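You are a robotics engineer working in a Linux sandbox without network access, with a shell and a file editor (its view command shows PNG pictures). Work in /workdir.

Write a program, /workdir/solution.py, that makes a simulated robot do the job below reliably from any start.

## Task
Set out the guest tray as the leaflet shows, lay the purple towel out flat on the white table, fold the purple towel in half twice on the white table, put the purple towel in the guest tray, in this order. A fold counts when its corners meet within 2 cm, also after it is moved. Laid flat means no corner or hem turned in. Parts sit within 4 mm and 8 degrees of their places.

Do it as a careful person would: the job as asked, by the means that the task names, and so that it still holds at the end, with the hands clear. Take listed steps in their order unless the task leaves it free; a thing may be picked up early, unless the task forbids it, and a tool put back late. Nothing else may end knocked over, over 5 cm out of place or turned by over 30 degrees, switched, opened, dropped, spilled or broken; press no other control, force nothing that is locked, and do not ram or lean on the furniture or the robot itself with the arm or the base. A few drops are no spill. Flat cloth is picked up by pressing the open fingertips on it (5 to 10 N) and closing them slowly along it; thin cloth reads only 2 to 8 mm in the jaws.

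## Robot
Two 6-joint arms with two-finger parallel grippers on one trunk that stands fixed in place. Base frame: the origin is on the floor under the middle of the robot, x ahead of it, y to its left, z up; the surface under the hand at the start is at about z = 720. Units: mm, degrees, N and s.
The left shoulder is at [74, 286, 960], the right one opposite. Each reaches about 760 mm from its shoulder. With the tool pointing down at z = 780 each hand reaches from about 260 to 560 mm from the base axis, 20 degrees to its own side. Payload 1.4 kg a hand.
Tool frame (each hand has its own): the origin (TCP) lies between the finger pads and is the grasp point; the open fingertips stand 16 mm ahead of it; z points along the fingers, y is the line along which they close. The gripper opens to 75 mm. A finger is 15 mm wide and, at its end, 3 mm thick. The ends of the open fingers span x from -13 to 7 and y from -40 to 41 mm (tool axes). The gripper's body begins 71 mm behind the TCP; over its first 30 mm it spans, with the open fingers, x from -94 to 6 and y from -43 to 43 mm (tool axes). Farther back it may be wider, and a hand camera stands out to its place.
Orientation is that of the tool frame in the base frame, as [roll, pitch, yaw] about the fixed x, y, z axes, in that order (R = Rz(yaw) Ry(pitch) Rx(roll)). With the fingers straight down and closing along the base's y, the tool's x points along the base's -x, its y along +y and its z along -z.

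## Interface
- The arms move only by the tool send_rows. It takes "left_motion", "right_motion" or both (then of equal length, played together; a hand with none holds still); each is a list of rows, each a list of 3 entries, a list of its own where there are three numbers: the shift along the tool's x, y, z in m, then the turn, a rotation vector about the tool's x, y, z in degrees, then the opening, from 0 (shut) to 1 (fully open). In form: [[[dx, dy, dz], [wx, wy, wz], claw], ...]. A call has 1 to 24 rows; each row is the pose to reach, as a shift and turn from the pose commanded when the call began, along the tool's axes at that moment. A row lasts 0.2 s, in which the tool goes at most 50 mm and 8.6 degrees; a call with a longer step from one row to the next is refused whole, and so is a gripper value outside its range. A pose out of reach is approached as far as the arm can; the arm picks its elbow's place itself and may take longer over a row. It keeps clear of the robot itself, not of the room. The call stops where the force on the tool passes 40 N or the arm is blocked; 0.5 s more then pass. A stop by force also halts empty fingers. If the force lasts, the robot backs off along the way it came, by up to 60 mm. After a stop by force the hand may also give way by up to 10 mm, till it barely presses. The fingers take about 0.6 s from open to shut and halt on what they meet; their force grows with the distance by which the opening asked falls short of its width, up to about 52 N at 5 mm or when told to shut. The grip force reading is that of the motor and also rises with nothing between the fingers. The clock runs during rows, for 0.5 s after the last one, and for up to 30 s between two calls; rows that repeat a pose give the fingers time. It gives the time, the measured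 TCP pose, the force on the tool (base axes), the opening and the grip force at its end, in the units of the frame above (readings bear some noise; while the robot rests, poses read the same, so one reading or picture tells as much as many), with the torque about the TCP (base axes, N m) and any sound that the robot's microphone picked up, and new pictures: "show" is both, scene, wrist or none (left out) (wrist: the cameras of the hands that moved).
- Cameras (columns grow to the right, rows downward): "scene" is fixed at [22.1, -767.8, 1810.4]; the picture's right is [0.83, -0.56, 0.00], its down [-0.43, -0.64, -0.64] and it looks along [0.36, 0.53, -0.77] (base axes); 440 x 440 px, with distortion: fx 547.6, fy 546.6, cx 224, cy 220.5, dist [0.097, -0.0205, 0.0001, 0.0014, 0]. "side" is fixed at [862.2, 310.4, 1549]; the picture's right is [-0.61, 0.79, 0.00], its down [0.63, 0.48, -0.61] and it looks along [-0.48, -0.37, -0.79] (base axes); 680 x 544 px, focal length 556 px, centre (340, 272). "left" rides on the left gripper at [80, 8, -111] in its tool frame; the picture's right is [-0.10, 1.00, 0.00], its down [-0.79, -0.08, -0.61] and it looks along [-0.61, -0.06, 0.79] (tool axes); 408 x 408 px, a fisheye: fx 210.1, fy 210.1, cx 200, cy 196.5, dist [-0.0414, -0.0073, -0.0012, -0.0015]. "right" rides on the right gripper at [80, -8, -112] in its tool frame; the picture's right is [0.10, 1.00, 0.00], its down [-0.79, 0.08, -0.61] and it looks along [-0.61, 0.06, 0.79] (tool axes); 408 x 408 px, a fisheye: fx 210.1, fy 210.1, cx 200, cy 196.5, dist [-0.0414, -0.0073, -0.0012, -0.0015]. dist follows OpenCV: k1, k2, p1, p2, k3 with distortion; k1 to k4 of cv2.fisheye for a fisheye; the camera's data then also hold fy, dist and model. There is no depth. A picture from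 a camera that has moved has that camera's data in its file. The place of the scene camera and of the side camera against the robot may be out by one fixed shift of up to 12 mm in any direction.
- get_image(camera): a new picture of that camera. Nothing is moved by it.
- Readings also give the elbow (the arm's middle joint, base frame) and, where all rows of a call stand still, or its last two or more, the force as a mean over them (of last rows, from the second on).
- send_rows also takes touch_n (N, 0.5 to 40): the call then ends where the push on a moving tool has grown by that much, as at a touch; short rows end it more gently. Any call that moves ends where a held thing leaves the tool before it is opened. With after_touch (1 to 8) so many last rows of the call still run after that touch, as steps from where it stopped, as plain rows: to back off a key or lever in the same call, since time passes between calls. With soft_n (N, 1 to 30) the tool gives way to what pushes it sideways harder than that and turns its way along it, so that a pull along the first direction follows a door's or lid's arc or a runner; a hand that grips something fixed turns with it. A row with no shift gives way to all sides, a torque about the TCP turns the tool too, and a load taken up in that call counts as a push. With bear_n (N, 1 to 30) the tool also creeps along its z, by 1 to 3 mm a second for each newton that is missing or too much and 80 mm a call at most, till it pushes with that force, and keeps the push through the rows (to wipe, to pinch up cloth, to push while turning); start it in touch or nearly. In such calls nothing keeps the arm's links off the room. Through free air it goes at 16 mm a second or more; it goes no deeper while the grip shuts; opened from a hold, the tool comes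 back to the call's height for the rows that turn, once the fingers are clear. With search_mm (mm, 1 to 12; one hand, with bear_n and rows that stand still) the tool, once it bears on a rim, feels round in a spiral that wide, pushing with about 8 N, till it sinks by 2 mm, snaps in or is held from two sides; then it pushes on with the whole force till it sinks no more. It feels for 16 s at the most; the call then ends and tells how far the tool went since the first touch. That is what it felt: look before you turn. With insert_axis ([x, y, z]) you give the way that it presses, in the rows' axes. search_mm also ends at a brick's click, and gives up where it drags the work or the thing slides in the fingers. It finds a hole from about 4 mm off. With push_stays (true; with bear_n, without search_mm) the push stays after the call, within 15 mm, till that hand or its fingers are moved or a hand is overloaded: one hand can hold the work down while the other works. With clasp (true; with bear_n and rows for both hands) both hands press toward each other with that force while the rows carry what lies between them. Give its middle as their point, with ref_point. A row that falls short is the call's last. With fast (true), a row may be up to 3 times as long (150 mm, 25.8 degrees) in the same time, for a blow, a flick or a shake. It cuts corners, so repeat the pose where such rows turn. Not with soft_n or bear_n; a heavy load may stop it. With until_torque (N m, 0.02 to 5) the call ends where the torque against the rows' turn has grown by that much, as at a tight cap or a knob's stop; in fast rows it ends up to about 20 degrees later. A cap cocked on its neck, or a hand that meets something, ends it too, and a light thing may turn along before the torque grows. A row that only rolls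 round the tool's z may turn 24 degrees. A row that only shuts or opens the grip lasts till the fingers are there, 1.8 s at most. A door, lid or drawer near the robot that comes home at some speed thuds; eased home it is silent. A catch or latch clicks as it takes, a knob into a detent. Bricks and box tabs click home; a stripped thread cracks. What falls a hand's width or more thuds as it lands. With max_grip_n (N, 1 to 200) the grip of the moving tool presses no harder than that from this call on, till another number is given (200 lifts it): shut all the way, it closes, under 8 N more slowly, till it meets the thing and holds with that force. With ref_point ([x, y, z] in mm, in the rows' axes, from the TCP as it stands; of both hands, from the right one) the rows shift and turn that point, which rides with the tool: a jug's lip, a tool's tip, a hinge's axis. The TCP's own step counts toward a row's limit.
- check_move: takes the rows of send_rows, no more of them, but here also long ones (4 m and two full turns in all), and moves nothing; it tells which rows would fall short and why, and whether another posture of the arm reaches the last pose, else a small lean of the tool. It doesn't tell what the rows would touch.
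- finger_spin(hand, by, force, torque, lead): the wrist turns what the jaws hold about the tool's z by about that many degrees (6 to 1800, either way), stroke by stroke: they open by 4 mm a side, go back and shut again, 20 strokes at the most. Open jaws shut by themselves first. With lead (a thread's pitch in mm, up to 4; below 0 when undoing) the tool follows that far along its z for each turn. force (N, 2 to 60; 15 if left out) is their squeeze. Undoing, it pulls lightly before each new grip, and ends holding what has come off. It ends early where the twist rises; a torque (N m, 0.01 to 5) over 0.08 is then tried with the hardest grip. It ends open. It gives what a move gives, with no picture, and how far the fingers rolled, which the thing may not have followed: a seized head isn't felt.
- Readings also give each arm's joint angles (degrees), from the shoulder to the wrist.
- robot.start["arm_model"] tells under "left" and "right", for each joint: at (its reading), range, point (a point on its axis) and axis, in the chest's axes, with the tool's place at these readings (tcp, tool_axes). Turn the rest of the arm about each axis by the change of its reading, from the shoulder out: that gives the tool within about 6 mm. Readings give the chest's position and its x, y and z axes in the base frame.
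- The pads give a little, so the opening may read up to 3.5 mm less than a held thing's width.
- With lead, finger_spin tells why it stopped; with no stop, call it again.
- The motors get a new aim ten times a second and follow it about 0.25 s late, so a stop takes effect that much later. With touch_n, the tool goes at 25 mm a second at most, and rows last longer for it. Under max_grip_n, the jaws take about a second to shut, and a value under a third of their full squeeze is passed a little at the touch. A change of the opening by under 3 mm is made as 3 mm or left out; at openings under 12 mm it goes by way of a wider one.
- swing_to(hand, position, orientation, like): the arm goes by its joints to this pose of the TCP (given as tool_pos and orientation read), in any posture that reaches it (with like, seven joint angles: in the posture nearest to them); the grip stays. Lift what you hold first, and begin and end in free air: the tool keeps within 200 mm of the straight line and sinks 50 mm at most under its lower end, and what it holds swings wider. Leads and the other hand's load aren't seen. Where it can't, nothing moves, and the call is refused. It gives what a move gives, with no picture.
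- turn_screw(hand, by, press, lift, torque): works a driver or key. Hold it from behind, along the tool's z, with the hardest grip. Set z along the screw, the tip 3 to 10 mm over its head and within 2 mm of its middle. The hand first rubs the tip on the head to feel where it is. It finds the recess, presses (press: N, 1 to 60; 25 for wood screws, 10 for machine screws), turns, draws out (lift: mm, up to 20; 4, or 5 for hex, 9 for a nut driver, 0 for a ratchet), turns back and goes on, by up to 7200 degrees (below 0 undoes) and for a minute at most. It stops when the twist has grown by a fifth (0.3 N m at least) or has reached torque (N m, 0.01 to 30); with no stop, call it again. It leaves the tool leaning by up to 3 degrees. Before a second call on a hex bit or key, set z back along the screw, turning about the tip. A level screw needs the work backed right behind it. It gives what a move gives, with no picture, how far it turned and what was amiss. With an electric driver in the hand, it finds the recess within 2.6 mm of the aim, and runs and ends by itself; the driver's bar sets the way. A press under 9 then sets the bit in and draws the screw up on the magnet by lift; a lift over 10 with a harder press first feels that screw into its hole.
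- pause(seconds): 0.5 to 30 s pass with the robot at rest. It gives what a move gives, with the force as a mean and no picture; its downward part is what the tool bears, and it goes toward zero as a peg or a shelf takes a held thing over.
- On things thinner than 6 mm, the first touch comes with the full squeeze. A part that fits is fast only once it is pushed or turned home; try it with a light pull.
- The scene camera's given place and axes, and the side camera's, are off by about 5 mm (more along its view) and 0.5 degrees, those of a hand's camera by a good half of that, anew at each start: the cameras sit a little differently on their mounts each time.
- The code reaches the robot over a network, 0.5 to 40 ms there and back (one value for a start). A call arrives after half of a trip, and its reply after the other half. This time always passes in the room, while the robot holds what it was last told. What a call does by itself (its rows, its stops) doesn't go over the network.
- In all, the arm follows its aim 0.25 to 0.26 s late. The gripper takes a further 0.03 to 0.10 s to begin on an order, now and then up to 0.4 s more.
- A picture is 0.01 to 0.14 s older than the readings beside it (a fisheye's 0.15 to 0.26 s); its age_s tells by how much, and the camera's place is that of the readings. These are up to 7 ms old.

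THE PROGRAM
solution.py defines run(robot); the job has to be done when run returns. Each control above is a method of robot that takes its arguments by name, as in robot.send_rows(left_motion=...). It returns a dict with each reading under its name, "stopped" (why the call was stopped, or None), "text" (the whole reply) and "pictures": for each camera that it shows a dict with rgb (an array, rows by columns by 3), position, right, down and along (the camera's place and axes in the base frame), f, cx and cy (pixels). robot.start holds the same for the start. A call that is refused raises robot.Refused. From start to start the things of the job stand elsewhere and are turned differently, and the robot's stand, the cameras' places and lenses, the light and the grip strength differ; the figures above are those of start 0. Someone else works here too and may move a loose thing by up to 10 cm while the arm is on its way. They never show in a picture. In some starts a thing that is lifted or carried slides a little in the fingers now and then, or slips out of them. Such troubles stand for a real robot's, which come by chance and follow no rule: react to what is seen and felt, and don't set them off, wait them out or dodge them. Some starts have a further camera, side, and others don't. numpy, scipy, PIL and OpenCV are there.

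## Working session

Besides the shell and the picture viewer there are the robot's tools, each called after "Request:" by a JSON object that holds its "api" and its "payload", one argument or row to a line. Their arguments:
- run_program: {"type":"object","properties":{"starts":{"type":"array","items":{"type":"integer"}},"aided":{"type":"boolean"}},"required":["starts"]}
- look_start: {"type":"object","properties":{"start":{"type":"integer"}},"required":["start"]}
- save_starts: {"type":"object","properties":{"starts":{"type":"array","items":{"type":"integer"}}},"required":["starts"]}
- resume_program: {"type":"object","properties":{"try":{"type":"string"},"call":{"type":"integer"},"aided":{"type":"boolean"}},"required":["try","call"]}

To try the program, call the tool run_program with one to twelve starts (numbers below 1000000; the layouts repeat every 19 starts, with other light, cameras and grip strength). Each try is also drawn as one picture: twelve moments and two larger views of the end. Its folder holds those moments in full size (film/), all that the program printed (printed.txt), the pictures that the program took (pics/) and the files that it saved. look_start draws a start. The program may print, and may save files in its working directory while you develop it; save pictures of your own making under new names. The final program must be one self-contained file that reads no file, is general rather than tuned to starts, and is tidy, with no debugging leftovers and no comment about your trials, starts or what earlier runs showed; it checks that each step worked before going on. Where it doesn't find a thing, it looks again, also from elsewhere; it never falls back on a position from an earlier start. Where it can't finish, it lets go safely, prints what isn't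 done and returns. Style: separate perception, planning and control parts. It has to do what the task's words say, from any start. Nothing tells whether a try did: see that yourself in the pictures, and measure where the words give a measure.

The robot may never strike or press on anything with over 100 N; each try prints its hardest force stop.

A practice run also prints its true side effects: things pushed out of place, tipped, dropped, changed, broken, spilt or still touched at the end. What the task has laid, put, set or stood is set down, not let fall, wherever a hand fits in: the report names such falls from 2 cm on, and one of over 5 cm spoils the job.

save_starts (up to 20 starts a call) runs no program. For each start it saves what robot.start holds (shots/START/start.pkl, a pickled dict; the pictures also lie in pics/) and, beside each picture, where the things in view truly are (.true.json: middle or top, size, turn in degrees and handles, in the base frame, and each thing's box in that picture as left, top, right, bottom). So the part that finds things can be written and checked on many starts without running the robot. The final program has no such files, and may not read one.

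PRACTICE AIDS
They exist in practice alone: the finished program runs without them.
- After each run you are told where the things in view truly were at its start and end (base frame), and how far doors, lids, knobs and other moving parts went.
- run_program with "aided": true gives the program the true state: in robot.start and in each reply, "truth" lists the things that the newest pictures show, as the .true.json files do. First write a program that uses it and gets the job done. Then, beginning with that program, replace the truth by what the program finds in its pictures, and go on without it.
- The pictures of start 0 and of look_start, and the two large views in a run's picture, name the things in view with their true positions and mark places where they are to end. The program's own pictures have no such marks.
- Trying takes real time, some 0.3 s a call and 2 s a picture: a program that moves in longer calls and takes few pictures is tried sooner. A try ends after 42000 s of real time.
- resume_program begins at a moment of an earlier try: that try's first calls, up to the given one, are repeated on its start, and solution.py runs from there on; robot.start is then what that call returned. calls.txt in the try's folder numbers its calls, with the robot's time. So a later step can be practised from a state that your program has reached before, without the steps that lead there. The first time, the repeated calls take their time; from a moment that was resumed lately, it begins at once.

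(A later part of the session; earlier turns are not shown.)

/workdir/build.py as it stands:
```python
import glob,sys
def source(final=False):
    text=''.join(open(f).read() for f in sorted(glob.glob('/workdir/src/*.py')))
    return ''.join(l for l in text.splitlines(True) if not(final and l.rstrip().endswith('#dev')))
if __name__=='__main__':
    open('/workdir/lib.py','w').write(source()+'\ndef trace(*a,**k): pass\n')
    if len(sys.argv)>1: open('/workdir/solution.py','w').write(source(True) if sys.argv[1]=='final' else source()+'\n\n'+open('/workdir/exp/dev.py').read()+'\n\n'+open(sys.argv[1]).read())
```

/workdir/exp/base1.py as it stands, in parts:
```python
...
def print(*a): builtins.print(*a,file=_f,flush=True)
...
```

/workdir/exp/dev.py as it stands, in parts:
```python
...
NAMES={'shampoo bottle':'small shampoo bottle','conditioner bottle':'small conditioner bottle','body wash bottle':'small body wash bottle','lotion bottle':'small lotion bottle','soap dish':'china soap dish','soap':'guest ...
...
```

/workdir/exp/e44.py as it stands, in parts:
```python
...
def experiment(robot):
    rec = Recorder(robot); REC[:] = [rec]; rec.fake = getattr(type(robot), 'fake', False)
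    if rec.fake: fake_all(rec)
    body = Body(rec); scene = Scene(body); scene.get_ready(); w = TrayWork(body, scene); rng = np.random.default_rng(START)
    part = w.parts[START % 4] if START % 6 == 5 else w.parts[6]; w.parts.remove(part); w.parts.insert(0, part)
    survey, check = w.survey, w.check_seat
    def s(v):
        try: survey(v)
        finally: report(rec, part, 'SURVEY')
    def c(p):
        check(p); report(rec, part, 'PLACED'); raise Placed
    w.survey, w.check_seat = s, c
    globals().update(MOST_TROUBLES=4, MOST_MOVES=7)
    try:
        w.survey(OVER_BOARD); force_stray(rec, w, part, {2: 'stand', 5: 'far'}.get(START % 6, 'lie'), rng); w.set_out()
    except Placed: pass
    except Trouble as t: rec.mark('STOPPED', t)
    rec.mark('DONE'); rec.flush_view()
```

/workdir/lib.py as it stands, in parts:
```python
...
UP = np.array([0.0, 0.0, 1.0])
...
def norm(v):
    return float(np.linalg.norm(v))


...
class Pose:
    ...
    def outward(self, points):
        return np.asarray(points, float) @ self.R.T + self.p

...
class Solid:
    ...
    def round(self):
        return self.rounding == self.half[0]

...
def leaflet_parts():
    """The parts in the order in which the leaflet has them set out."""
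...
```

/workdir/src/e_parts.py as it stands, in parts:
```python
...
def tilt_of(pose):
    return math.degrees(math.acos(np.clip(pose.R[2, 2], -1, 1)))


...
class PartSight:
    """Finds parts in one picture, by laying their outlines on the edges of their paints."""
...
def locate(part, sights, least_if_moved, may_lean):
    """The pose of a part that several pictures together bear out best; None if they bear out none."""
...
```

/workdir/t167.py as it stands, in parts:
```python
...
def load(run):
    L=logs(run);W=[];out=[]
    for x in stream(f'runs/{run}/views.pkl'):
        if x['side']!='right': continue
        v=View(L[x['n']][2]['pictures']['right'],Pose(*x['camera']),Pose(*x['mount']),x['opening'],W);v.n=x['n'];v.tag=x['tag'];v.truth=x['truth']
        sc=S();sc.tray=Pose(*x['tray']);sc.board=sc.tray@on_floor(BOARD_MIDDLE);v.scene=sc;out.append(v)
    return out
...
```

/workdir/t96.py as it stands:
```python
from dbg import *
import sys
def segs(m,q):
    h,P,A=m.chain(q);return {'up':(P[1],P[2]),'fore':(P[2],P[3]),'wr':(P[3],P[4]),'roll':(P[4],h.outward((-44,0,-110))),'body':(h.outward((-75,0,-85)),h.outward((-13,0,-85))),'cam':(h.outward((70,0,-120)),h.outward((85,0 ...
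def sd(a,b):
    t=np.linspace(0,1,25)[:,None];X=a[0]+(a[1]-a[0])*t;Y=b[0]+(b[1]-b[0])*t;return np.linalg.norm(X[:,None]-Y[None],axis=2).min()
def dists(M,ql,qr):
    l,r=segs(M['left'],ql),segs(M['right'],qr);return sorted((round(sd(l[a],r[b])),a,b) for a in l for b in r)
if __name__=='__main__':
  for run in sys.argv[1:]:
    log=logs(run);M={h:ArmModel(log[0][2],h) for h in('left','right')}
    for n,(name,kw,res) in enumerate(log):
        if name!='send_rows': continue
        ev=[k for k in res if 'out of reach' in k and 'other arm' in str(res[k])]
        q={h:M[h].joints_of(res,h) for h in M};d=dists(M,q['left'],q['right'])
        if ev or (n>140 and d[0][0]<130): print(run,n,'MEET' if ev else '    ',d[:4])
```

```bash
cd /workdir; cat src/l_parts.py
```

```text
# =============================================================================
# The job: setting out the tray
# =============================================================================

GRIP_FORCE, FULL_GRIP = 20.0, 200.0
FEATHER_PRESS = 0.5
SLIDE_MARGIN = 25.0
SOAP_PLAY = 3.1
MOST_TROUBLES = 14
MOST_MOVES = 26
# Hand poses from which to look: x and y from the board's middle, z and yaw.
OVER_BOARD = ((10, -180, 955, 0), (0, -170, 945, -80), (20, -40, 945, 0), (90, -150, 940, -20), (0, -290, 955, -30),
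              (10, 120, 945, 30), (-40, -60, 930, -70))
OVER_TABLE = ((0, -380, 930, -20), (-50, -470, 930, -45), (40, -430, 930, 10))
OVER_SEATS = ((20, -20, 935, 0), (20, -50, 925, -70), (70, -10, 925, 20)) + OVER_BOARD
# Shifts from the seen middle of a seat with which a part is tried in it.
SEAT_TRIES = [vec(0, 0, 0)] * 2 + [at_height(direction(137.5 * k) * (0.9 + 0.25 * k), 0) for k in range(11)]


class TrayWork:
    """The right hand sets the parts on their seats in the leaflet's order.

    `placed` are the parts that were seen to sit there, `load` is the one in the fingers, and `held` its pose there.
    `failed` are the hand's poses in grasps that did not work, `doubted` the parts that had to be set again,
    `handled` the last part that the hand went for, and `sights` what it has seen since it last let go of one.
    """

    def __init__(self, body, scene):
        self.scene, self.arm = scene, body.right
        self.parts, self.placed, self.failed, self.doubted = leaflet_parts(), [], [], []
        self.load = self.held = self.handled = None
        self.sights = []

    @property
    def loose(self):
        return [part for part in self.parts if part not in self.placed]

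    def set_out(self):
        moves = 0
        for _ in range(MOST_TROUBLES):
            try:
                self.survey(OVER_BOARD + OVER_TABLE if self.loose else OVER_SEATS)
                if not self.loose:
                    break
                while self.loose and moves < MOST_MOVES:
                    moves += 1
                    self.move_part(self.loose[0])
            except Trouble as trouble:
                print(f"Trying again: {trouble}.")
                trace("TROUBLE", trouble)  #dev
                self.let_go()
        self.arm.jaws(0, max_grip_n=FULL_GRIP)
        if self.loose:
            raise Trouble("these aren't in their places: " + ", ".join(part.name for part in self.loose))

    # Looking

    def sight(self):
        sight = PartSight(self.scene.look(self.arm), self.scene, self.parts)
        for part in self.placed:
            part.pose = self.seat_of(part)
        self.sights = self.sights[-2:] + [sight]
        return sight

    def seat_of(self, part):
        return self.scene.tray @ Pose(part.seat)

    def astray(self, part):
        return astray(part, part.pose, self.scene.board)

    def on_seat(self, part, pose, aside, rise):
        """Whether a part at this pose is no more than so far beside its seat and above it."""
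        off, middle = self.seat_of(part).inverse() @ pose, UP * part.shape.height / 2
        shift = off.outward(middle) - middle
        trace("  seat", part.name, shift * 10, round(tilt_of(off), 1), round(wrap(off.yaw, 180)))  #dev
        return norm(shift[:2]) < aside and shift[2] < rise and (part.shape.round or abs(wrap(off.yaw, 180)) < 1.5 * aside)

    def survey(self, viewpoints):
        """Finds the parts anew, from as many viewpoints as that takes. A lid in its place shows that its jar is, too."""
        covered = [part.base for part in self.placed if part.shape is LID]
        missing = sorted((part for part in self.parts if part not in covered), key=lambda part: part.hue is None)
        self.sights = []
        for count, (x, y, z, yaw) in enumerate(viewpoints):
            self.travel(in_reach(self.arm.model, self.scene.board.outward((x, y, z)), yaw), opening=0)
            self.sight()
            for part in list(missing) if count else ():
                pose = locate(part, self.sights, 30.0 if part in self.placed else 12.0, part is self.handled and part in self.loose)
                if pose is not None:
                    missing.remove(part)
                    part.pose = pose
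                    if part in self.placed and not self.on_seat(part, pose, 9.0, 9.0):
                        self.placed.remove(part)
            if not missing:
                return
        self.placed = [part for part in self.placed if part not in missing]
        raise Trouble("these aren't found: " + ", ".join(part.name for part in missing))

    def watch(self, wanted):
        """Keeps up with the loose parts; tells how far the wanted one is from where it was thought to be."""
        sight, before = self.sight(), wanted.pose
        if self.astray(wanted):
            pose = sight.stray_jar(heading(before.R[:, 2]))
            if pose is None:
                raise Trouble(f"the {wanted.name} isn't where it was")
            wanted.pose = pose
        for part in [part for part in self.loose if not self.astray(part)]:
            level = sight.on_level(part.pose)
            seen = fit_part([sight] if level else self.sights, part, part.pose, sight.freedom(part.pose), (8, 5, 3, 2, 2))
            if level and not seen.sure and seen.in_sight > 60:
                trace("  lost", part.name, seen.agreeing, seen.in_sight)  #dev
                seen = next((found for found in sight.standing(part) if found.sure and sight.vacant(part, found.pose)), seen)
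            if seen.sure:
                part.pose = seen.pose
            elif part is wanted and level:
                raise Trouble(f"the {part.name} isn't where it was")
        trace("  watch", wanted.name, (wanted.pose.p - before.p) * 10, part=wanted)  #dev
        return norm(before.step_to(wanted.pose) * vec(1, 1, 1, 0.5, 0.5, 0.5))

    def see_load(self):
        """Sees how the fingers have their load; gives how far the arm's model has it from where the picture does."""
        seen = self.sight()
        found = seen.in_fingers(self.load, self.held)
        if found.sure:
            self.held = seen.view.hand.inverse() @ found.pose
        self.load.pose = seen.view.hand @ self.held
        bias = (self.arm.pose @ self.held).p - self.load.pose.p
        trace("  load", found.agreeing, found.in_sight, self.held.p * 10, "bias", bias * 10, part=self.load)  #dev
        return bias

    # Moving

    def heed(self, ended, goal):
        """Makes sure that a move has got to its goal, or as good as there."""
        if ended and "left the tool" in ended and self.load:
            name, self.load = self.load.name, None
            raise Trouble(f"the {name} has slipped out of the fingers")
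        if ended and not ("out of reach" in ended and norm(self.arm.pose.p - goal.p) < 10):
            raise Trouble(f"a move of the right hand ended early ({ended})")

    def go(self, *waypoints, **options):
        self.heed(self.arm.move(*waypoints, **options), waypoints[-1])

    def ease_to(self, goal, **options):
        self.heed(self.arm.ease_to(goal, **options), goal)

    def way_to(self, goal, opening=0.0):
        """Poses that lead there over all that is in the way."""
        points = hand_points(max(self.arm.width, opening))
        if self.load:
            points = np.vstack([points, self.held.outward(part_points(self.load.shape))])
        around = Surroundings(self.scene, [part for part in self.parts if part is not self.load])
        return around.way_over(self.arm.model, points, self.arm.pose, goal, SLIDE_MARGIN)

    def travel(self, goal, opening=None):
        self.go(*self.way_to(goal, opening or 0.0), opening=opening, stride=30, dwell=2)

    def reaches(self, hand):
        return self.arm.can_reach(*self.way_to(hand.shifted(UP * 60)), hand.shifted(vec(-5, 0, -3)))

    # Handling a part

    def around(self, part):
        return Surroundings(self.scene, others_of(part, self.parts), part.pose.outward(part_points(part.shape)))

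    def plan(self, part, aside=False):
        """The grasp that takes the part to its seat, or else to a free spot where it can be taken better."""
        around, stray, doubtful = self.around(part), self.astray(part), []
        spots = ([] if stray else around.free_spots(part)) + around.lying_spots(part, self.arm.model.base)
        for target in spots if aside or stray else [self.seat_of(part)] + spots:
            ways = middle_grips(part.shape) if stray else grips(part, crosswise=target in spots)
            for grasp in plan_grasps(part, ways, target, self.arm.model, around)[:20]:
                hand = part.pose @ grasp.grip
                untried = all(norm(hand.step_to(other)) > 12 for other in self.failed)
                if untried and self.reaches(hand) and (tilt_of(part.pose) < 12 or self.reaches(grasp.target @ grasp.grip)):
                    trace("plan", part.name, "hand", round(swing_of(self.arm.model, hand)), round(lean_of(hand)), grasp.opening, "to", target.p, round(tilt_of(target)), len(doubtful))  #dev
                    return grasp
                doubtful.append(grasp)
        trace("plan doubtful", part.name, len(doubtful))  #dev
        return doubtful[len(self.failed) % min(len(doubtful), 3)] if doubtful else None

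    def make_room(self, part):
        """Sets aside the nearest thing that keeps the fingers from this part."""
        points = part.pose.outward(part_points(part.shape))
        bases = [other.base for other in self.placed]
        gaps = {other: other.shape.distance(other.pose.inward(points)).min() - other.shape.height / 4
                for other in others_of(part, self.parts) if other not in bases}
        for other in sorted(gaps, key=gaps.get):
            if gaps[other] < 40 and self.plan(other, aside=True):
                self.placed = [placed for placed in self.placed if placed is not other]
                return self.move_part(other, aside=True)
        raise Trouble(f"the fingers have no room at the {part.name}")

    def move_part(self, part, aside=False):
        for rider in self.parts:
            if rider.base is part and part.shape.distance(part.pose.inward(rider.pose.p)) < 10:
                self.placed = [placed for placed in self.placed if placed is not rider]
                return self.move_part(rider, aside=True)
        self.handled = part
        if part.shape is DISH and not aside and self.on_seat(part, part.pose, 9.0, 9.0):
            self.ease_in(part)
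            return self.check_seat(part)
        grasp = self.approach(part, aside)
        if grasp is None:
            return self.make_room(part)
        self.take(part, grasp)
        self.failed.pop()
        self.go(self.arm.pose.shifted(UP * 25), stride=10)
        if self.astray(part):
            self.fetch(part, grasp.target)
        elif norm(grasp.target.p - self.seat_of(part).p) > 5:
            self.set_aside(grasp.target)
        else:
            self.insert(part, grasp.target)
            self.check_seat(part)

    def approach(self, part, aside):
        """Brings the open fingers just over the part, wherever it is by then; None if they have no room there."""
        for _ in range(4):
            grasp = self.plan(part, aside)
            if grasp is None:
                return None
            self.failed.append(part.pose @ grasp.grip)
            top = part.pose.outward(part_points(part.shape))[:, 2].max()
            self.travel(at_level(part.pose @ grasp.grip, max(top + 45, 835)), opening=grasp.opening)
            if self.watch(part) < 8:
                self.go(at_level(part.pose @ grasp.grip, top + FINGERTIP + 8), stride=20, dwell=2)
                if self.watch(part) < 6:
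                    return grasp
            self.failed.pop()
        raise Trouble(f"the {part.name} doesn't stay in one place")

    def take(self, part, grasp):
        arm, goal = self.arm, part.pose @ grasp.grip
        arm.settle(at_level(goal, arm.pose.p[2]), tries=2)
        if arm.move(goal, touch_n=7.0) and arm.pose.p[2] > goal.p[2] + 4:
            raise Trouble(f"the fingers met something at the {part.name}")
        arm.settle(goal, tries=2)
        arm.jaws(0, max_grip_n=GRIP_FORCE)
        if not -3.5 < arm.width - grasp.width < 2.5:
            raise Trouble(f"the {part.name} isn't in the fingers")
        self.load, self.held = part, Pose(-goal.inward(arm.pose.p) * vec(1, 0, 1)) @ grasp.grip.inverse()
        trace("shut", arm.width, goal.inward(arm.pose.p) * 10, part=part)  #dev

    def over(self, target, height):
        """The hand's pose that has the load so high over the target, turned about its axis as it is now."""
        spin = (target.inverse() @ self.load.pose).yaw
        spin = spin if self.load.shape.round else 180.0 * round(spin / 180)
        return (target @ on_floor((0, 0), spin) @ self.held.inverse()).shifted(UP * height)

    def bring(self, target, height):
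        """Takes the load to so high over the target, turned about its axis as suits the hand best."""
        poses = [pose for _, pose in spins(self.load, target, self.held, self.arm.model, self.around(self.load))]
        choices = [pose @ self.held.inverse() for pose in poses or [target]]
        self.travel(next((hand for hand in choices if self.reaches(hand)), choices[0]).shifted(UP * height))
        self.see_load()

    def sink(self, target, height, **options):
        """Lowers the load toward this height over the target, with no more than a light push; gives the height reached."""
        goal = self.over(target, height)
        ended = self.arm.move(goal, dwell=2, press=FEATHER_PRESS, touch_n=14.0, **options)
        if ended and "as much as was asked" not in ended:
            self.heed(ended, goal)
        reached = (self.arm.pose @ self.held).p - target.p
        trace("down", reached[2], reached[:2] * 10, self.arm.force)  #dev
        return reached[2]

    def set_aside(self, spot):
        self.bring(spot, SLIDE_MARGIN)
        self.sink(spot, -6.0, stride=5)
        self.release()

    def fetch(self, part, spot):
        """Only once a stray jar is back on the board can it be seen which way up it is."""
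        self.set_aside(spot)
        part.pose = None
        self.survey(OVER_BOARD)

    def insert(self, part, target):
        """Lowers the part into its seat. Where it stays on the rim, it is lifted and tried again."""
        rim = part.depth
        self.bring(target, rim + SLIDE_MARGIN)
        self.ease_to(self.over(self.seat_of(part), max(rim + 5, 15)), tries=1)
        for shift in SEAT_TRIES:
            seat = self.seat_of(part).shifted(shift + self.see_load())
            self.ease_to(self.over(seat, rim + 3))
            if part.shape in (DISH, SOAP):
                return self.set_dish(seat) if part.shape is DISH else self.set_soap(seat)
            if self.sink(seat, rim - 8, stride=4) < max(rim - 4, rim / 2):
                self.sink(seat, -3.0, stride=5)
                return self.release()
            self.go(self.over(seat, max(rim + 6, 15)), dwell=2, press=0)
        raise Trouble(f"the {part.name} doesn't go into its place")

    def set_soap(self, seat):
        """Nothing guides the soap in its dish, so the hand takes out its own drift. The fingertips stay over the rim."""
        height = max(3.0, self.load.depth + 2.5 - self.held.inward(TIP_EDGE)[:, 2].min())
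        self.sink(seat, height, stride=4)
        drift = ((self.arm.pose @ self.held).p - seat.p) * vec(1, 1, 0)
        self.sink(seat.shifted(-0.85 * drift), height + 0.5, rows=2)
        self.release()

    def set_dish(self, seat):
        """The dish gives way in the fingers, so the hand can't feel a rim under it. It is let go and then eased in."""
        arm, dish = self.arm, self.load
        self.sink(seat, 1.0, stride=4)
        self.go(at_level(arm.stand, arm.pose.p[2] + 0.7), rows=2, dwell=1, press=0)
        self.release()
        self.ease_in(dish)

    def ease_in(self, dish):
        """Two fingertips inside the dish push it to all four sides: where it is still on its frame, it drops in."""
        seat = self.seat_of(dish)
        over, inside, *strokes = easing_strokes(self.arm.model, seat)
        self.travel(over, opening=EASING_OPENING)
        self.scene.look(self.arm)
        if self.arm.move(inside, stride=8, dwell=1, touch_n=14.0) and self.arm.pose.p[2] > inside.p[2] + 4:
            raise Trouble(f"the fingers met something in the {dish.name}")
        self.arm.settle(inside, tries=1)
        for stroke in strokes:
            self.go(stroke, stride=4, dwell=1)
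        self.go(inside.shifted(UP * 50), stride=12, dwell=2)
        dish.pose = seat

    def release(self):
        """Opens the fingers and rises. Where a rim keeps them from opening, they first take the load a little higher."""
        arm, part = self.arm, self.load
        opening = min(arm.width + 14.5, FULL_OPENING)
        arm.jaws(opening)
        if arm.width < opening - 4:
            arm.jaws(0)
            self.go(arm.stand.shifted(UP * 6), rows=2, dwell=2, press=0)
            arm.jaws(opening)
        part.pose, self.load, self.sights = arm.pose @ self.held, None, []
        trace("open", arm.width, part=part)  #dev
        self.go(arm.stand.shifted(UP * 48), stride=12, dwell=2, press=0)

    def sits(self, part, sights):
        """Whether these pictures show the part in its seat; each further doubt about it makes for more leeway."""
        leeway, seat = max(self.doubted.count(part) - 1, 0), self.seat_of(part)
        seen = set_down(sights, part)
        trace("check", seen.agreeing, seen.in_sight, part=replace(part, pose=seen.pose))  #dev
        if seen.agreeing < 0.8 * seen.usual_share * seen.in_sight or seen.in_sight < 20:
            return False
        part.pose = seen.pose
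        if not self.on_seat(part, seen.pose, 5.0 + leeway, part.depth / 2 - 1.0 + leeway):
            return False
        if part.shape is SOAP:
            level = fit_part(sights, part, on_floor(seen.pose.p, seen.pose.yaw, seat.p[2]), STANDING, (5, 3, 2, 2))
            return self.on_seat(part, level.pose, SOAP_PLAY + 0.4 * self.doubted.count(part), 1.0)
        return self.on_seat(part, seen.pose, 4.0 + leeway, part.depth) and (part.shape is not DISH or tilt_of(seen.pose) < 3.0 + leeway)

    def check_seat(self, part):
        """A shallow seat, or a doubt, takes a second look from another side."""
        sights = [self.sight()]
        if part.depth < 12 or not self.sits(part, sights):
            yaw = 5.0 if abs(swing_of(self.arm.model, self.arm.pose)) > 40 else -80.0
            self.travel(in_reach(self.arm.model, (max(part.pose.p[0], 300), part.pose.p[1], 880), yaw))
            if not self.sits(part, sights + [self.sight()]):
                self.doubted.append(part)
                raise Trouble(f"the {part.name} isn't seen to sit in its place")
        self.placed.append(part)

    def let_go(self):
        """Sets down what is still in the fingers, on the board if it can, and takes the hand up."""
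        arm = self.arm
        if self.load and arm.width > self.load.shape.grip_width / 2:
            try:
                self.set_aside(self.over(self.around(self.load).free_spots(self.load)[0], 0.0) @ self.held)
            except Trouble:
                if self.load:
                    arm.move(at_level(arm.pose, TABLE), touch_n=5.0)
        self.load = None
        arm.jaws(min(arm.width + 12, FULL_OPENING))
        arm.move(at_level(arm.pose, max(arm.pose.p[2], 860)), stride=15, press=0)
```

```bash
cd /workdir; cat src/i0_part_plan.py; cat src/b_shapes_parts.py; cat t167.py
```

```text
# =============================================================================
# Planning: the parts
# =============================================================================

MOST_LEAN = 62.0
EASING_OPENING = 36.0


def hand_points(opening):
    """Points over the fingers, the gripper's body and its camera, in the tool frame."""
    points = []
    for z in np.arange(FINGERTIP, -66.0, -6.0):
        back = min(np.interp(-z, -FINGER_Z, FINGER_BACK_X), -12.0)
        thick = max(np.interp(-z, -FINGER_Z, FINGER_OUTER_Y), 3.0)
        points += [(x, side * (opening / 2 + y), z) for x in np.linspace(back, FINGER_FRONT_X - 2, 3 + int(-back / 14))
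                   for y in (0, thick) for side in (1, -1)]
    points += [(x, y, -71) for x in np.linspace(-94, 10, 8) for y in np.linspace(-50, 50, 7)]
    points += [(x, y, -94) for x in np.linspace(30, 105, 6) for y in np.linspace(-30, 30, 5)]
    points += [(-94, y, z) for y in np.linspace(-45, 45, 5) for z in np.arange(-91, -200, -20)]
    points += [(x, y, -160) for x in (-40, 20, 105) for y in (-50, 0, 50)]
    return np.array(points, float)


def clear_of_trunk(hand):
    """How far the gripper keeps in front of the robot's trunk, with room to turn."""
    points = hand.outward([(x, y, z) for x in (-94, 105) for y in (-42, 42) for z in (-90, -200)])
    return np.maximum(points[:, 0] - 178, np.abs(points[:, 1]) - 470).min()


def clear_of_pedestal(hand):
    """How far the gripper keeps off the block that the trunk stands on."""
    x, y, z = hand.outward([(x, y, z) for x in (-76, 8) for y in (-59, 59) for z in (-71, -110)]
                           + [(x, 0, z) for x in (50, 85) for z in (-105, -140)] + [(0, -40, 10), (0, 40, 10)]).T
    return np.max([x - 170, np.abs(y) - 470, z - 875], axis=0).min()


def swing_of(model, hand):
    """The hand's yaw, counted through the middle of the range of its wrist."""
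    outward = heading(hand.p - model.base)
    return outward + wrap(heading(hand.R[:, 1]) - 90 - outward)


def way_between(model, start, goal):
    """Poses from start to goal that turn the hand the way that its wrist can, and keep it clear of the trunk."""
    swing = swing_of(model, goal) - swing_of(model, start)
    unswung = Pose(goal.p, turn(UP * -swing) @ goal.R)
    count = 1 + int(max(abs(swing) / 20, norm(start.step_to(unswung)[3:]) / 20, norm(goal.p - start.p) / 60))
    poses = [start.blend(unswung, k / count).nudged(np.r_[0, 0, 0, UP * swing * k / count]) for k in range(1, count)]
    return [pose.shifted(vec(max(-clear_of_trunk(pose), 0), 0, 0)) for pose in poses] + [goal]


class Surroundings:
    """What the right hand and its load have to keep clear of. The leaflet leans behind the board and these points."""

    def __init__(self, scene, parts, before_leaflet=()):
        self.board, self.tray, self.bay_taken = scene.board, scene.tray, scene.bay_taken
        self.leaflet_x = max([BOARD_HALF[0] + 15] + [self.board.inward(point)[0] for point in before_leaflet])
        self.things = standing_solids(scene.tray, parts)
        self.solids = self.things + [
            (scene.board.shifted(UP * (TABLE - 100)), Solid(BOARD_HALF + 500, 0.0, 100.0)),
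            (scene.board.shifted(UP * TABLE), Solid(BOARD_HALF, 0.0, BOARD - TABLE)),
            (scene.tray.shifted(UP * BOARD), Solid(TRAY_HALF, 0.0, TRAY_FLOOR - BOARD))]
        self.solids += [(scene.tray @ on_floor(ring, z=TRAY_FLOOR), Solid((radius, radius), radius, 14.0))
                        for ring, radius in [(ring, 19.4) for ring in BOTTLE_RINGS] + [(JAR_RING, 28.2)]]
        self.solids.append((scene.tray @ on_floor(DISH_FRAME, z=TRAY_FLOOR), Solid(DISH_FRAME_HALF, 0.0, 4.0)))

    def distance(self, points):
        return min(solid.distance(pose.inward(points)).min() for pose, solid in self.solids)

    def gap(self, points):
        """The least distance of these points from the things and from the leaflet."""
        x, _, z = self.board.inward(points).T
        return min((self.leaflet_x + 0.5 * np.maximum(z - TABLE, 70) - x).min(), self.distance(points))

    def way_over(self, model, points, start, goal, margin):
        """Poses that take these points on the hand up, across at the least height that clears all, and down."""
        way = [at_level(pose, 0.0) for pose in [start] + way_between(model, start, goal)]
        swept = np.vstack([a.blend(b, share).outward(points) for a, b in zip(way, way[1:]) for share in np.linspace(0, 1, 6)])
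        z = min(start.p[2], goal.p[2])
        while z < 930 and self.distance(swept + UP * z) < margin:
            z += 5
        across = [at_level(pose, z) for pose in way]
        return [at_level(start, max(z, start.p[2]))] + across[1:-1] + [at_level(goal, max(z, goal.p[2])), goal]

    def free_spots(self, part):
        """Places away from where it is now where a part can be set aside, the roomiest first."""
        def crowding(spot):
            room = min(solid.distance(pose.inward(spot.p + UP * 12)) for pose, solid in self.things)
            return abs(spot.p[0] - 380) / 20 - min(room, 100.0) + max(100 - norm(spot.p - part.pose.p), 0) * upright

        upright = tilt_of(part.pose) < 40
        spots = [self.board @ on_floor((x, y), z=BOARD) for x in range(-90, 130, 20) for y in range(-200, -110, 20)]
        if not self.bay_taken:
            spots += [self.tray @ on_floor((x, y), z=TRAY_FLOOR) for x in range(-70, 90, 35) for y in (35, 70)]
        if part.hue is not None:
            spots += [self.board @ on_floor((x, -305), z=TABLE) for x in range(-70, 90, 35)]
        return sorted(spots, key=crowding)[:9:3]

    def lying_spots(self, part, shoulder):
        """Poses to lay a toppled part down in, its top toward the shoulder: from there the hand can stand it up."""
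        spots = [lying(part.shape, spot.p + UP * part.shape.half[0], heading(shoulder - spot.p) + askew)
                 for spot in self.free_spots(part)[:2] for askew in (0, 35, -35, 70, -70)]
        return [spot for spot in spots if tilt_of(part.pose) > 40 and norm(spot.R[:, 2] - part.pose.R[:, 2]) + norm(spot.p - part.pose.p) / 100 > 0.5]


@dataclass
class Grasp:
    """How the hand takes a part, in the part's frame, how wide it is there, with which opening, and where the part is to be set."""

    grip: Pose
    width: float
    opening: float
    target: Pose


def handling_cost(model, hand, gap):
    """What speaks against a pose of the hand that leaves this gap; infinite if it is ruled out."""
    if gap < 1.5 or clear_of_pedestal(hand) < -10 or lean_of(hand) > MOST_LEAN:
        return math.inf
    room = min(model.room(hand), model.room(hand.shifted(UP * 80)))
    if room < 3:
        return math.inf
    askew = abs(swing_of(model, hand) - heading(hand.p - model.base))
    return 60 / (gap + 0.5) + 25 / room + askew / 60 + lean_of(hand) / 8 + max(8 - clear_of_pedestal(hand), 0) / 2


def spins(part, target, held, model, others):
    """(cost, pose) of the ways to turn a part that is held like this when it is set on the target, the best first."""
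    points, choices = hand_points(release_opening(part)), []
    for spin in np.arange(0.0, 360.0, 15.0 if part.shape.round else 180.0):
        pose = target @ on_floor((0, 0), spin)
        hand = pose @ held.inverse()
        if abs(hand.R[2, 1]) < 0.25:
            choices.append((handling_cost(model, hand, min(others.gap(hand.outward(points)), 14.0)), pose))
    return sorted((choice for choice in choices if choice[0] < math.inf), key=lambda choice: choice[0])


def easing_strokes(model, seat):
    """Hand poses over the dish, in it, and pushing it a little beyond its seat to each side; the fingers' backs slope."""
    places = [(0, 0, 45)] + [(x, y, 10.5) for x, y in ((0, 0), (21, 0), (-21, 0), (0, 0), (0, -25), (0, 23), (0, 0))]
    return [tips_level_at(model, seat.outward(place), seat.yaw - 90) for place in places]


def release_opening(part):
    return min(part.shape.grip_width + 13.0, FULL_OPENING)


def grips(part, crosswise):
    """(grip, width) of the ways to take a part; with `crosswise` also those that won't do at its seat.

    A hold is a point so far up from the shape's grip that lies so far ahead of the TCP.
    """
    shape, tilt = part.shape, tilt_of(part.pose)
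    leans = (0, 8, -8, 16, -16, 24, -24, 32) if tilt < 12 else (0, 15, -15, 30, -30, 45, -45, 60, -60, 75, -75, 90, -90, 105, -105)
    if shape.height < 50:
        holds = [(-9, 9)]
    else:
        holds = [(0, 0)] if tilt < 40 else [(0, 0), (0, 9), (-16, 9), (14, 9), (-32, 11), (0, 13)]
    for lean in leans:
        for up, back in holds:
            for yaw in np.arange(0.0, 360.0, 15.0) if shape.round else (90.0, -90.0):
                for end in (0.0, 180.0) if shape is DISH else (0.0,):
                    grip = Pose(shape.grip + UP * up, hand_axes(yaw, lean)) @ Pose(UP * -back)
                    yield on_floor((0, 0), end) @ grip, shape.grip_width
        if crosswise and shape is SOAP:
            yield from [(Pose(shape.grip, hand_axes(yaw, lean)), 2 * shape.half[1]) for yaw in (0.0, 180.0)]


def middle_grips(shape):
    """(grip, width) across the middle of a lying part: they hold whichever of its ends is the top."""
    return [(Pose(UP * shape.height / 2, hand_axes(yaw, sense * lean)), shape.grip_width)
            for lean in (90, 75, 105, 60, 120) for yaw, sense in ((0.0, 1), (180.0, -1))]


def plan_grasps(part, ways, target, model, others):
    """Those of these ways to take it that leave room both where the part is and at the target, the roomiest first."""
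    shape, choices, at_target = part.shape, [], {}
    for grip, width in ways:
        hand = part.pose @ grip
        kind = tuple(np.round(np.r_[grip.R[2], grip.p[2]], 2)) if shape.round else len(at_target)
        if abs(hand.R[2, 1]) > 0.2 or lean_of(hand) > MOST_LEAN or at_target.get(kind) == []:
            continue
        openings = [opening + width - shape.grip_width for opening in shape.openings]
        gaps = [min(others.gap(hand.outward(hand_points(opening))), (opening - width) / 2) for opening in openings]
        shut = others.gap(hand.outward(hand_points(width))) if max(gaps) > 1.5 else 0.0
        cost = handling_cost(model, hand, min(max(gaps), 2 * shut))
        if cost < math.inf and kind not in at_target:
            at_target[kind] = spins(part, target, grip.inverse(), model, others)
        if cost < math.inf and at_target[kind]:
            choices.append((cost + at_target[kind][0][0], Grasp(grip, width, openings[int(np.argmax(gaps))], at_target[kind][0][1])))
    return [grasp for _, grasp in sorted(choices, key=lambda choice: choice[0])]
@dataclass(frozen=True)
class Solid:
    """A box with rounded upright edges, or a cylinder, in a frame in the middle of its foot."""

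    half: tuple
    rounding: float
    height: float

    @property
    def round(self):
        return self.rounding == self.half[0]

    def contour(self, z, inset=0.0, step=10.0):
        """Points all round at this height, so far inside the outer face."""
        angles = np.radians(np.arange(step / 2, 360.0, step))
        ways = np.c_[np.cos(angles), np.sin(angles)]
        flat = ways * max(self.rounding - inset, 0) + np.sign(ways) * (np.array(self.half) - max(self.rounding, inset))
        return np.c_[flat, np.full(len(flat), z)]

    def distance(self, points):
        """How far these points are outside of it."""
        flat = np.abs(points[..., :2]) - (np.array(self.half) - self.rounding)
        aside = np.linalg.norm(np.maximum(flat, 0), axis=-1) + np.minimum(flat.max(axis=-1), 0) - self.rounding
        beyond = np.abs(points[..., 2] - self.height / 2) - self.height / 2
        return np.hypot(np.maximum(aside, 0), np.maximum(beyond, 0)) + np.minimum(np.maximum(aside, beyond), 0)


@dataclass(frozen=True)
class Shape(Solid):
    """A kind of part: its convex pieces as (paint, (height, inset) of their contours), and how it is held."""

    pieces: tuple
    grip: tuple
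    grip_width: float
    openings: tuple


BOTTLE = Shape((15.5, 15.5), 15.5, 85.0,
               (("colour", ((0, 0.5), (2, 0), (18.5, 0))), ("white", ((18.5, 0), (49, 0))),
                ("colour", ((49, 0), (59, 0), (66, 1.3), (70, 5))), ("white", ((70, 5), (85, 5)))),
               (0.0, 0.0, 46.0), 31.0, (60.0, 46.0, 38.0))
DISH = Shape((39.7, 27.5), 9.0, 16.0, (("white", ((15.9, 0.5), (16, 0.5))), ("white", ((0, 2.7), (2, 1.7), (15.9, 0.5)))),
             (37.5, 0.0, 22.0), 4.0, (26.0, 16.0))
SOAP = Shape((31.2, 18.6), 6.7, 23.0, (("colour", ((2, 4.5), (3.3, 1.3), (6.5, 0), (18.5, 0), (21.7, 1.3), (23, 4.5))),),
             (0.0, 0.0, 30.5), 62.0, (75.0, 69.0))
JAR = Shape((24.2, 24.2), 24.2, 56.5, (("pads", ((3, 5.2), (43, 5.2))), ("glass", ((0, 0), (56.5, 0)))),
            (0.0, 0.0, 43.0), 48.0, (72.0, 62.0))
LID = Shape((24.5, 24.5), 24.5, 18.0, (("colour", ((6, 0), (17, 0), (18, 1))),), (0.0, 0.0, 21.0), 49.0, (72.0, 62.0))


@dataclass(eq=False)
class Part:
    """A part with its seat in the tray's frame, and its pose where it was last seen.

    `depth` is how far it sinks below the rim of its seat, `hue_range` how far its colour may be from `hue`,
    and its least saturation. `base` is the part that it is set on, if any.
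    """

    name: str
    shape: Shape
    seat: np.ndarray
    depth: float
    hue: float = None
    hue_range: tuple = None
    base: "Part" = None
    pose: Pose = None


def part_points(shape):
    return np.vstack([shape.contour(z, step=30.0) for z in np.linspace(0, shape.height, 4)])


def others_of(part, parts):
    """All but this part, the one that it is set on, and the one that is set on it."""
    return [other for other in parts if part not in (other, other.base) and other is not part.base]


def leaflet_parts():
    """The parts in the order in which the leaflet has them set out."""
    rings = [at_height(ring, TRAY_FLOOR) for ring in BOTTLE_RINGS]
    dish = Part("soap dish", DISH, at_height(DISH_FRAME, TRAY_FLOOR), 5.0)
    jar = Part("jar", JAR, at_height(JAR_RING, TRAY_FLOOR), 12.0)
    return [Part("shampoo bottle", BOTTLE, rings[0], 14.0, 106, (20, 0.28)),
            Part("conditioner bottle", BOTTLE, rings[1], 14.0, 218, (24, 0.28)),
            Part("body wash bottle", BOTTLE, rings[2], 14.0, 20, (8, 0.42)),
            Part("lotion bottle", BOTTLE, rings[3], 14.0, 343, (22, 0.2)),
            dish, Part("soap", SOAP, dish.seat + UP * 5, 11.0, 52, (8, 0.35), dish),
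            jar, Part("lid", LID, jar.seat + UP * 49.5, 6.5, 35, (8, 0.22), jar)]


import lib,sys,glob,pickle,re
from lib import *
from dbg import logs,NAMES
np.set_printoptions(precision=0,suppress=True,linewidth=200)
def stream(fn):
    f=open(fn,'rb')
    while True:
        try: yield pickle.load(f)
        except Exception: return
class S: pass
def load(run):
    L=logs(run);W=[];out=[]
    for x in stream(f'runs/{run}/views.pkl'):
        if x['side']!='right': continue
        v=View(L[x['n']][2]['pictures']['right'],Pose(*x['camera']),Pose(*x['mount']),x['opening'],W);v.n=x['n'];v.tag=x['tag'];v.truth=x['truth']
        sc=S();sc.tray=Pose(*x['tray']);sc.board=sc.tray@on_floor(BOARD_MIDDLE);v.scene=sc;out.append(v)
    return out
def parts_of(v):
    P=leaflet_parts()
    for p in P:
        t=v.truth[NAMES[p.name]];p.pose=None if p.shape is JAR else on_floor(t['centre'],t['yaw']+90,t['foot_top_z'][0])
    return P
if __name__=='__main__':
  for d in sorted(glob.glob('runs/056_start*')):
    m=re.search(r'#(\d+) .*FORCED jar (\w+)',open(d+'/out.txt').read())
    if not m: continue
    V=[v for v in load(d[5:]) if v.n>int(m[1]) and 'survey' in v.tag][:6];o=[]
    for v in V:
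        s=PartSight(v,v.scene,parts_of(v));p=s.stray_jar();c=v.truth[NAMES['jar']]['centre']
        o.append('none' if p is None else f"{(p.outward(UP*28.25)-c)[:2]}{round(heading(p.R[:,2]))}{'' if s.clear_of_board(p.outward(UP*28.25)) else '!'}")
    print(d[-3:],m[2],v.scene.board.inward(c)[:2],'axis',round(wrap(v.truth[NAMES['jar']]['yaw']+90,180)),*o)
```

```bash
cd /workdir; python build.py exp/e44.py; cat > t168.py <<'EOF'
from t167 import *
import time
for run in sys.argv[1:]:
  for d in sorted(glob.glob(f'runs/{run}_start*')):
    try: V=[v for v in load(d[5:]) if 'survey' in v.tag][:3]
    except Exception as e: print(d,e); continue
    P=leaflet_parts();sights=[];missing=sorted(P,key=lambda p:p.hue is None);o=[];t0=time.time()
    for k,v in enumerate(V):
        sights.append(PartSight(v,v.scene,P))
        for p in list(missing) if k else ():
            pose=locate(p,sights,12.0,False)
            if pose is not None:
                missing.remove(p);p.pose=pose
                o.append(f"{p.name[:4]}{k}:{norm((pose.outward(UP*p.shape.height/2)-v.truth[NAMES[p.name]]['centre'])[:2]):.0f}/{tilt_of(pose):.0f}")
        if not missing: break
    print(d[-3:],*o,[p.name for p in missing],round(time.time()-t0),flush=True)
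EOF
timeout 500 python t168.py 054 053 2>&1 | grep -v '^ ' | cut -c1-200
```

```text
247 sham1:1/0 cond1:1/0 body1:2/2 loti1:0/0 soap1:1/0 lid1:1/0 soap1:1/5 jar1:1/0 [] 13
248 sham1:1/0 cond1:1/0 body1:1/0 loti1:0/0 soap1:1/0 lid1:1/0 soap1:1/0 jar1:1/0 [] 5
249 sham1:1/0 cond1:1/0 body1:1/0 loti1:1/0 soap1:2/0 lid1:1/0 soap1:1/0 jar1:0/0 [] 5
250 sham1:1/0 cond1:1/0 body1:2/0 loti1:1/0 soap1:2/0 lid1:1/0 soap1:1/0 jar1:1/0 [] 5
251 sham1:1/0 cond1:1/0 body1:1/0 loti1:1/0 soap1:1/0 lid1:1/0 soap1:1/0 jar1:1/0 [] 4
254 sham1:1/0 cond1:1/0 body1:1/0 loti1:0/0 soap1:1/0 lid1:1/0 soap1:1/0 jar1:1/0 [] 5
255 sham1:1/0 cond1:1/0 body1:2/0 loti1:1/0 soap1:2/0 lid1:1/0 soap1:1/0 jar1:1/0 [] 5
257 sham1:1/0 cond1:1/0 body1:1/0 loti1:0/0 soap1:2/0 lid1:1/0 soap1:1/0 jar1:1/0 [] 5
259 sham1:1/0 cond1:1/0 body1:1/0 loti1:1/0 soap1:1/0 lid1:1/0 soap1:1/0 jar1:1/0 [] 5
260 sham1:1/0 cond1:1/0 body1:1/0 loti1:1/0 soap1:1/0 lid1:1/0 soap1:1/0 jar1:1/0 [] 4
261 sham1:1/0 cond1:1/0 body1:1/0 loti1:1/0 soap1:1/0 lid1:1/0 soap1:1/0 jar1:1/0 [] 4
263 sham1:1/0 cond1:1/0 body1:1/0 loti1:1/0 soap1:2/0 lid1:1/0 soap1:1/0 jar1:1/0 [] 5
228 sham1:1/0 cond1:1/0 body1:1/0 loti1:0/0 soap1:1/0 lid1:1/0 soap1:1/0 jar1:1/0 [] 5
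230 sham1:1/0 cond1:1/0 body1:1/0 loti1:0/0 soap1:1/0 lid1:1/0 soap1:1/0 jar1:1/0 [] 5
231 sham1:1/0 cond1:1/0 body1:1/0 loti1:0/0 soap1:1/0 lid1:1/0 soap1:1/0 jar1:1/0 [] 5
232 sham1:1/0 cond1:1/0 body1:1/0 loti1:1/0 soap1:2/0 lid1:1/0 soap1:1/0 jar1:1/0 [] 4
233 sham1:1/0 cond1:1/0 body1:1/0 loti1:0/0 soap1:1/0 lid1:1/0 soap1:1/0 jar1:1/0 [] 5
234 sham1:1/0 cond1:1/0 body1:1/0 loti1:0/0 soap1:2/0 lid1:1/0 soap1:1/0 jar1:1/0 [] 5
236 sham1:1/0 cond1:1/0 body1:1/0 loti1:0/0 soap1:1/0 lid1:1/0 soap1:0/0 jar1:1/0 [] 4
237 sham1:1/0 cond1:1/0 body1:1/0 loti1:1/0 soap1:1/0 lid1:1/0 soap1:0/0 jar1:1/0 [] 4
238 sham1:1/0 cond1:0/0 body1:1/0 loti1:0/0 soap1:1/0 lid1:1/0 soap1:1/0 jar1:1/0 [] 4
239 sham1:1/0 cond1:1/0 body1:1/0 loti1:1/0 soap1:1/0 lid1:1/0 soap1:1/0 jar1:1/0 [] 5
243 sham1:1/0 cond1:1/0 body1:1/0 loti1:0/0 soap1:1/0 lid1:0/0 soap1:1/0 jar1:1/0 [] 4
245 sham1:1/0 cond1:1/0 body1:1/0 loti1:1/0 soap1:1/0 lid1:1/0 soap1:1/0 jar1:1/0 [] 7
```

```bash
cd /workdir; sed -i 's/MOST_TROUBLES=4, MOST_MOVES=7/MOST_TROUBLES=3, MOST_MOVES=6/' exp/e44.py; python build.py exp/e44.py; python dry.py 0 3 | grep -E "=====|CRASH|TROUBLE|STOPPED|DONE|Trace|Error" | head
```

```text
===== 0
#83 t=119 w=16 DONE
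===== 3
#79 t=119 w=17 DONE
```

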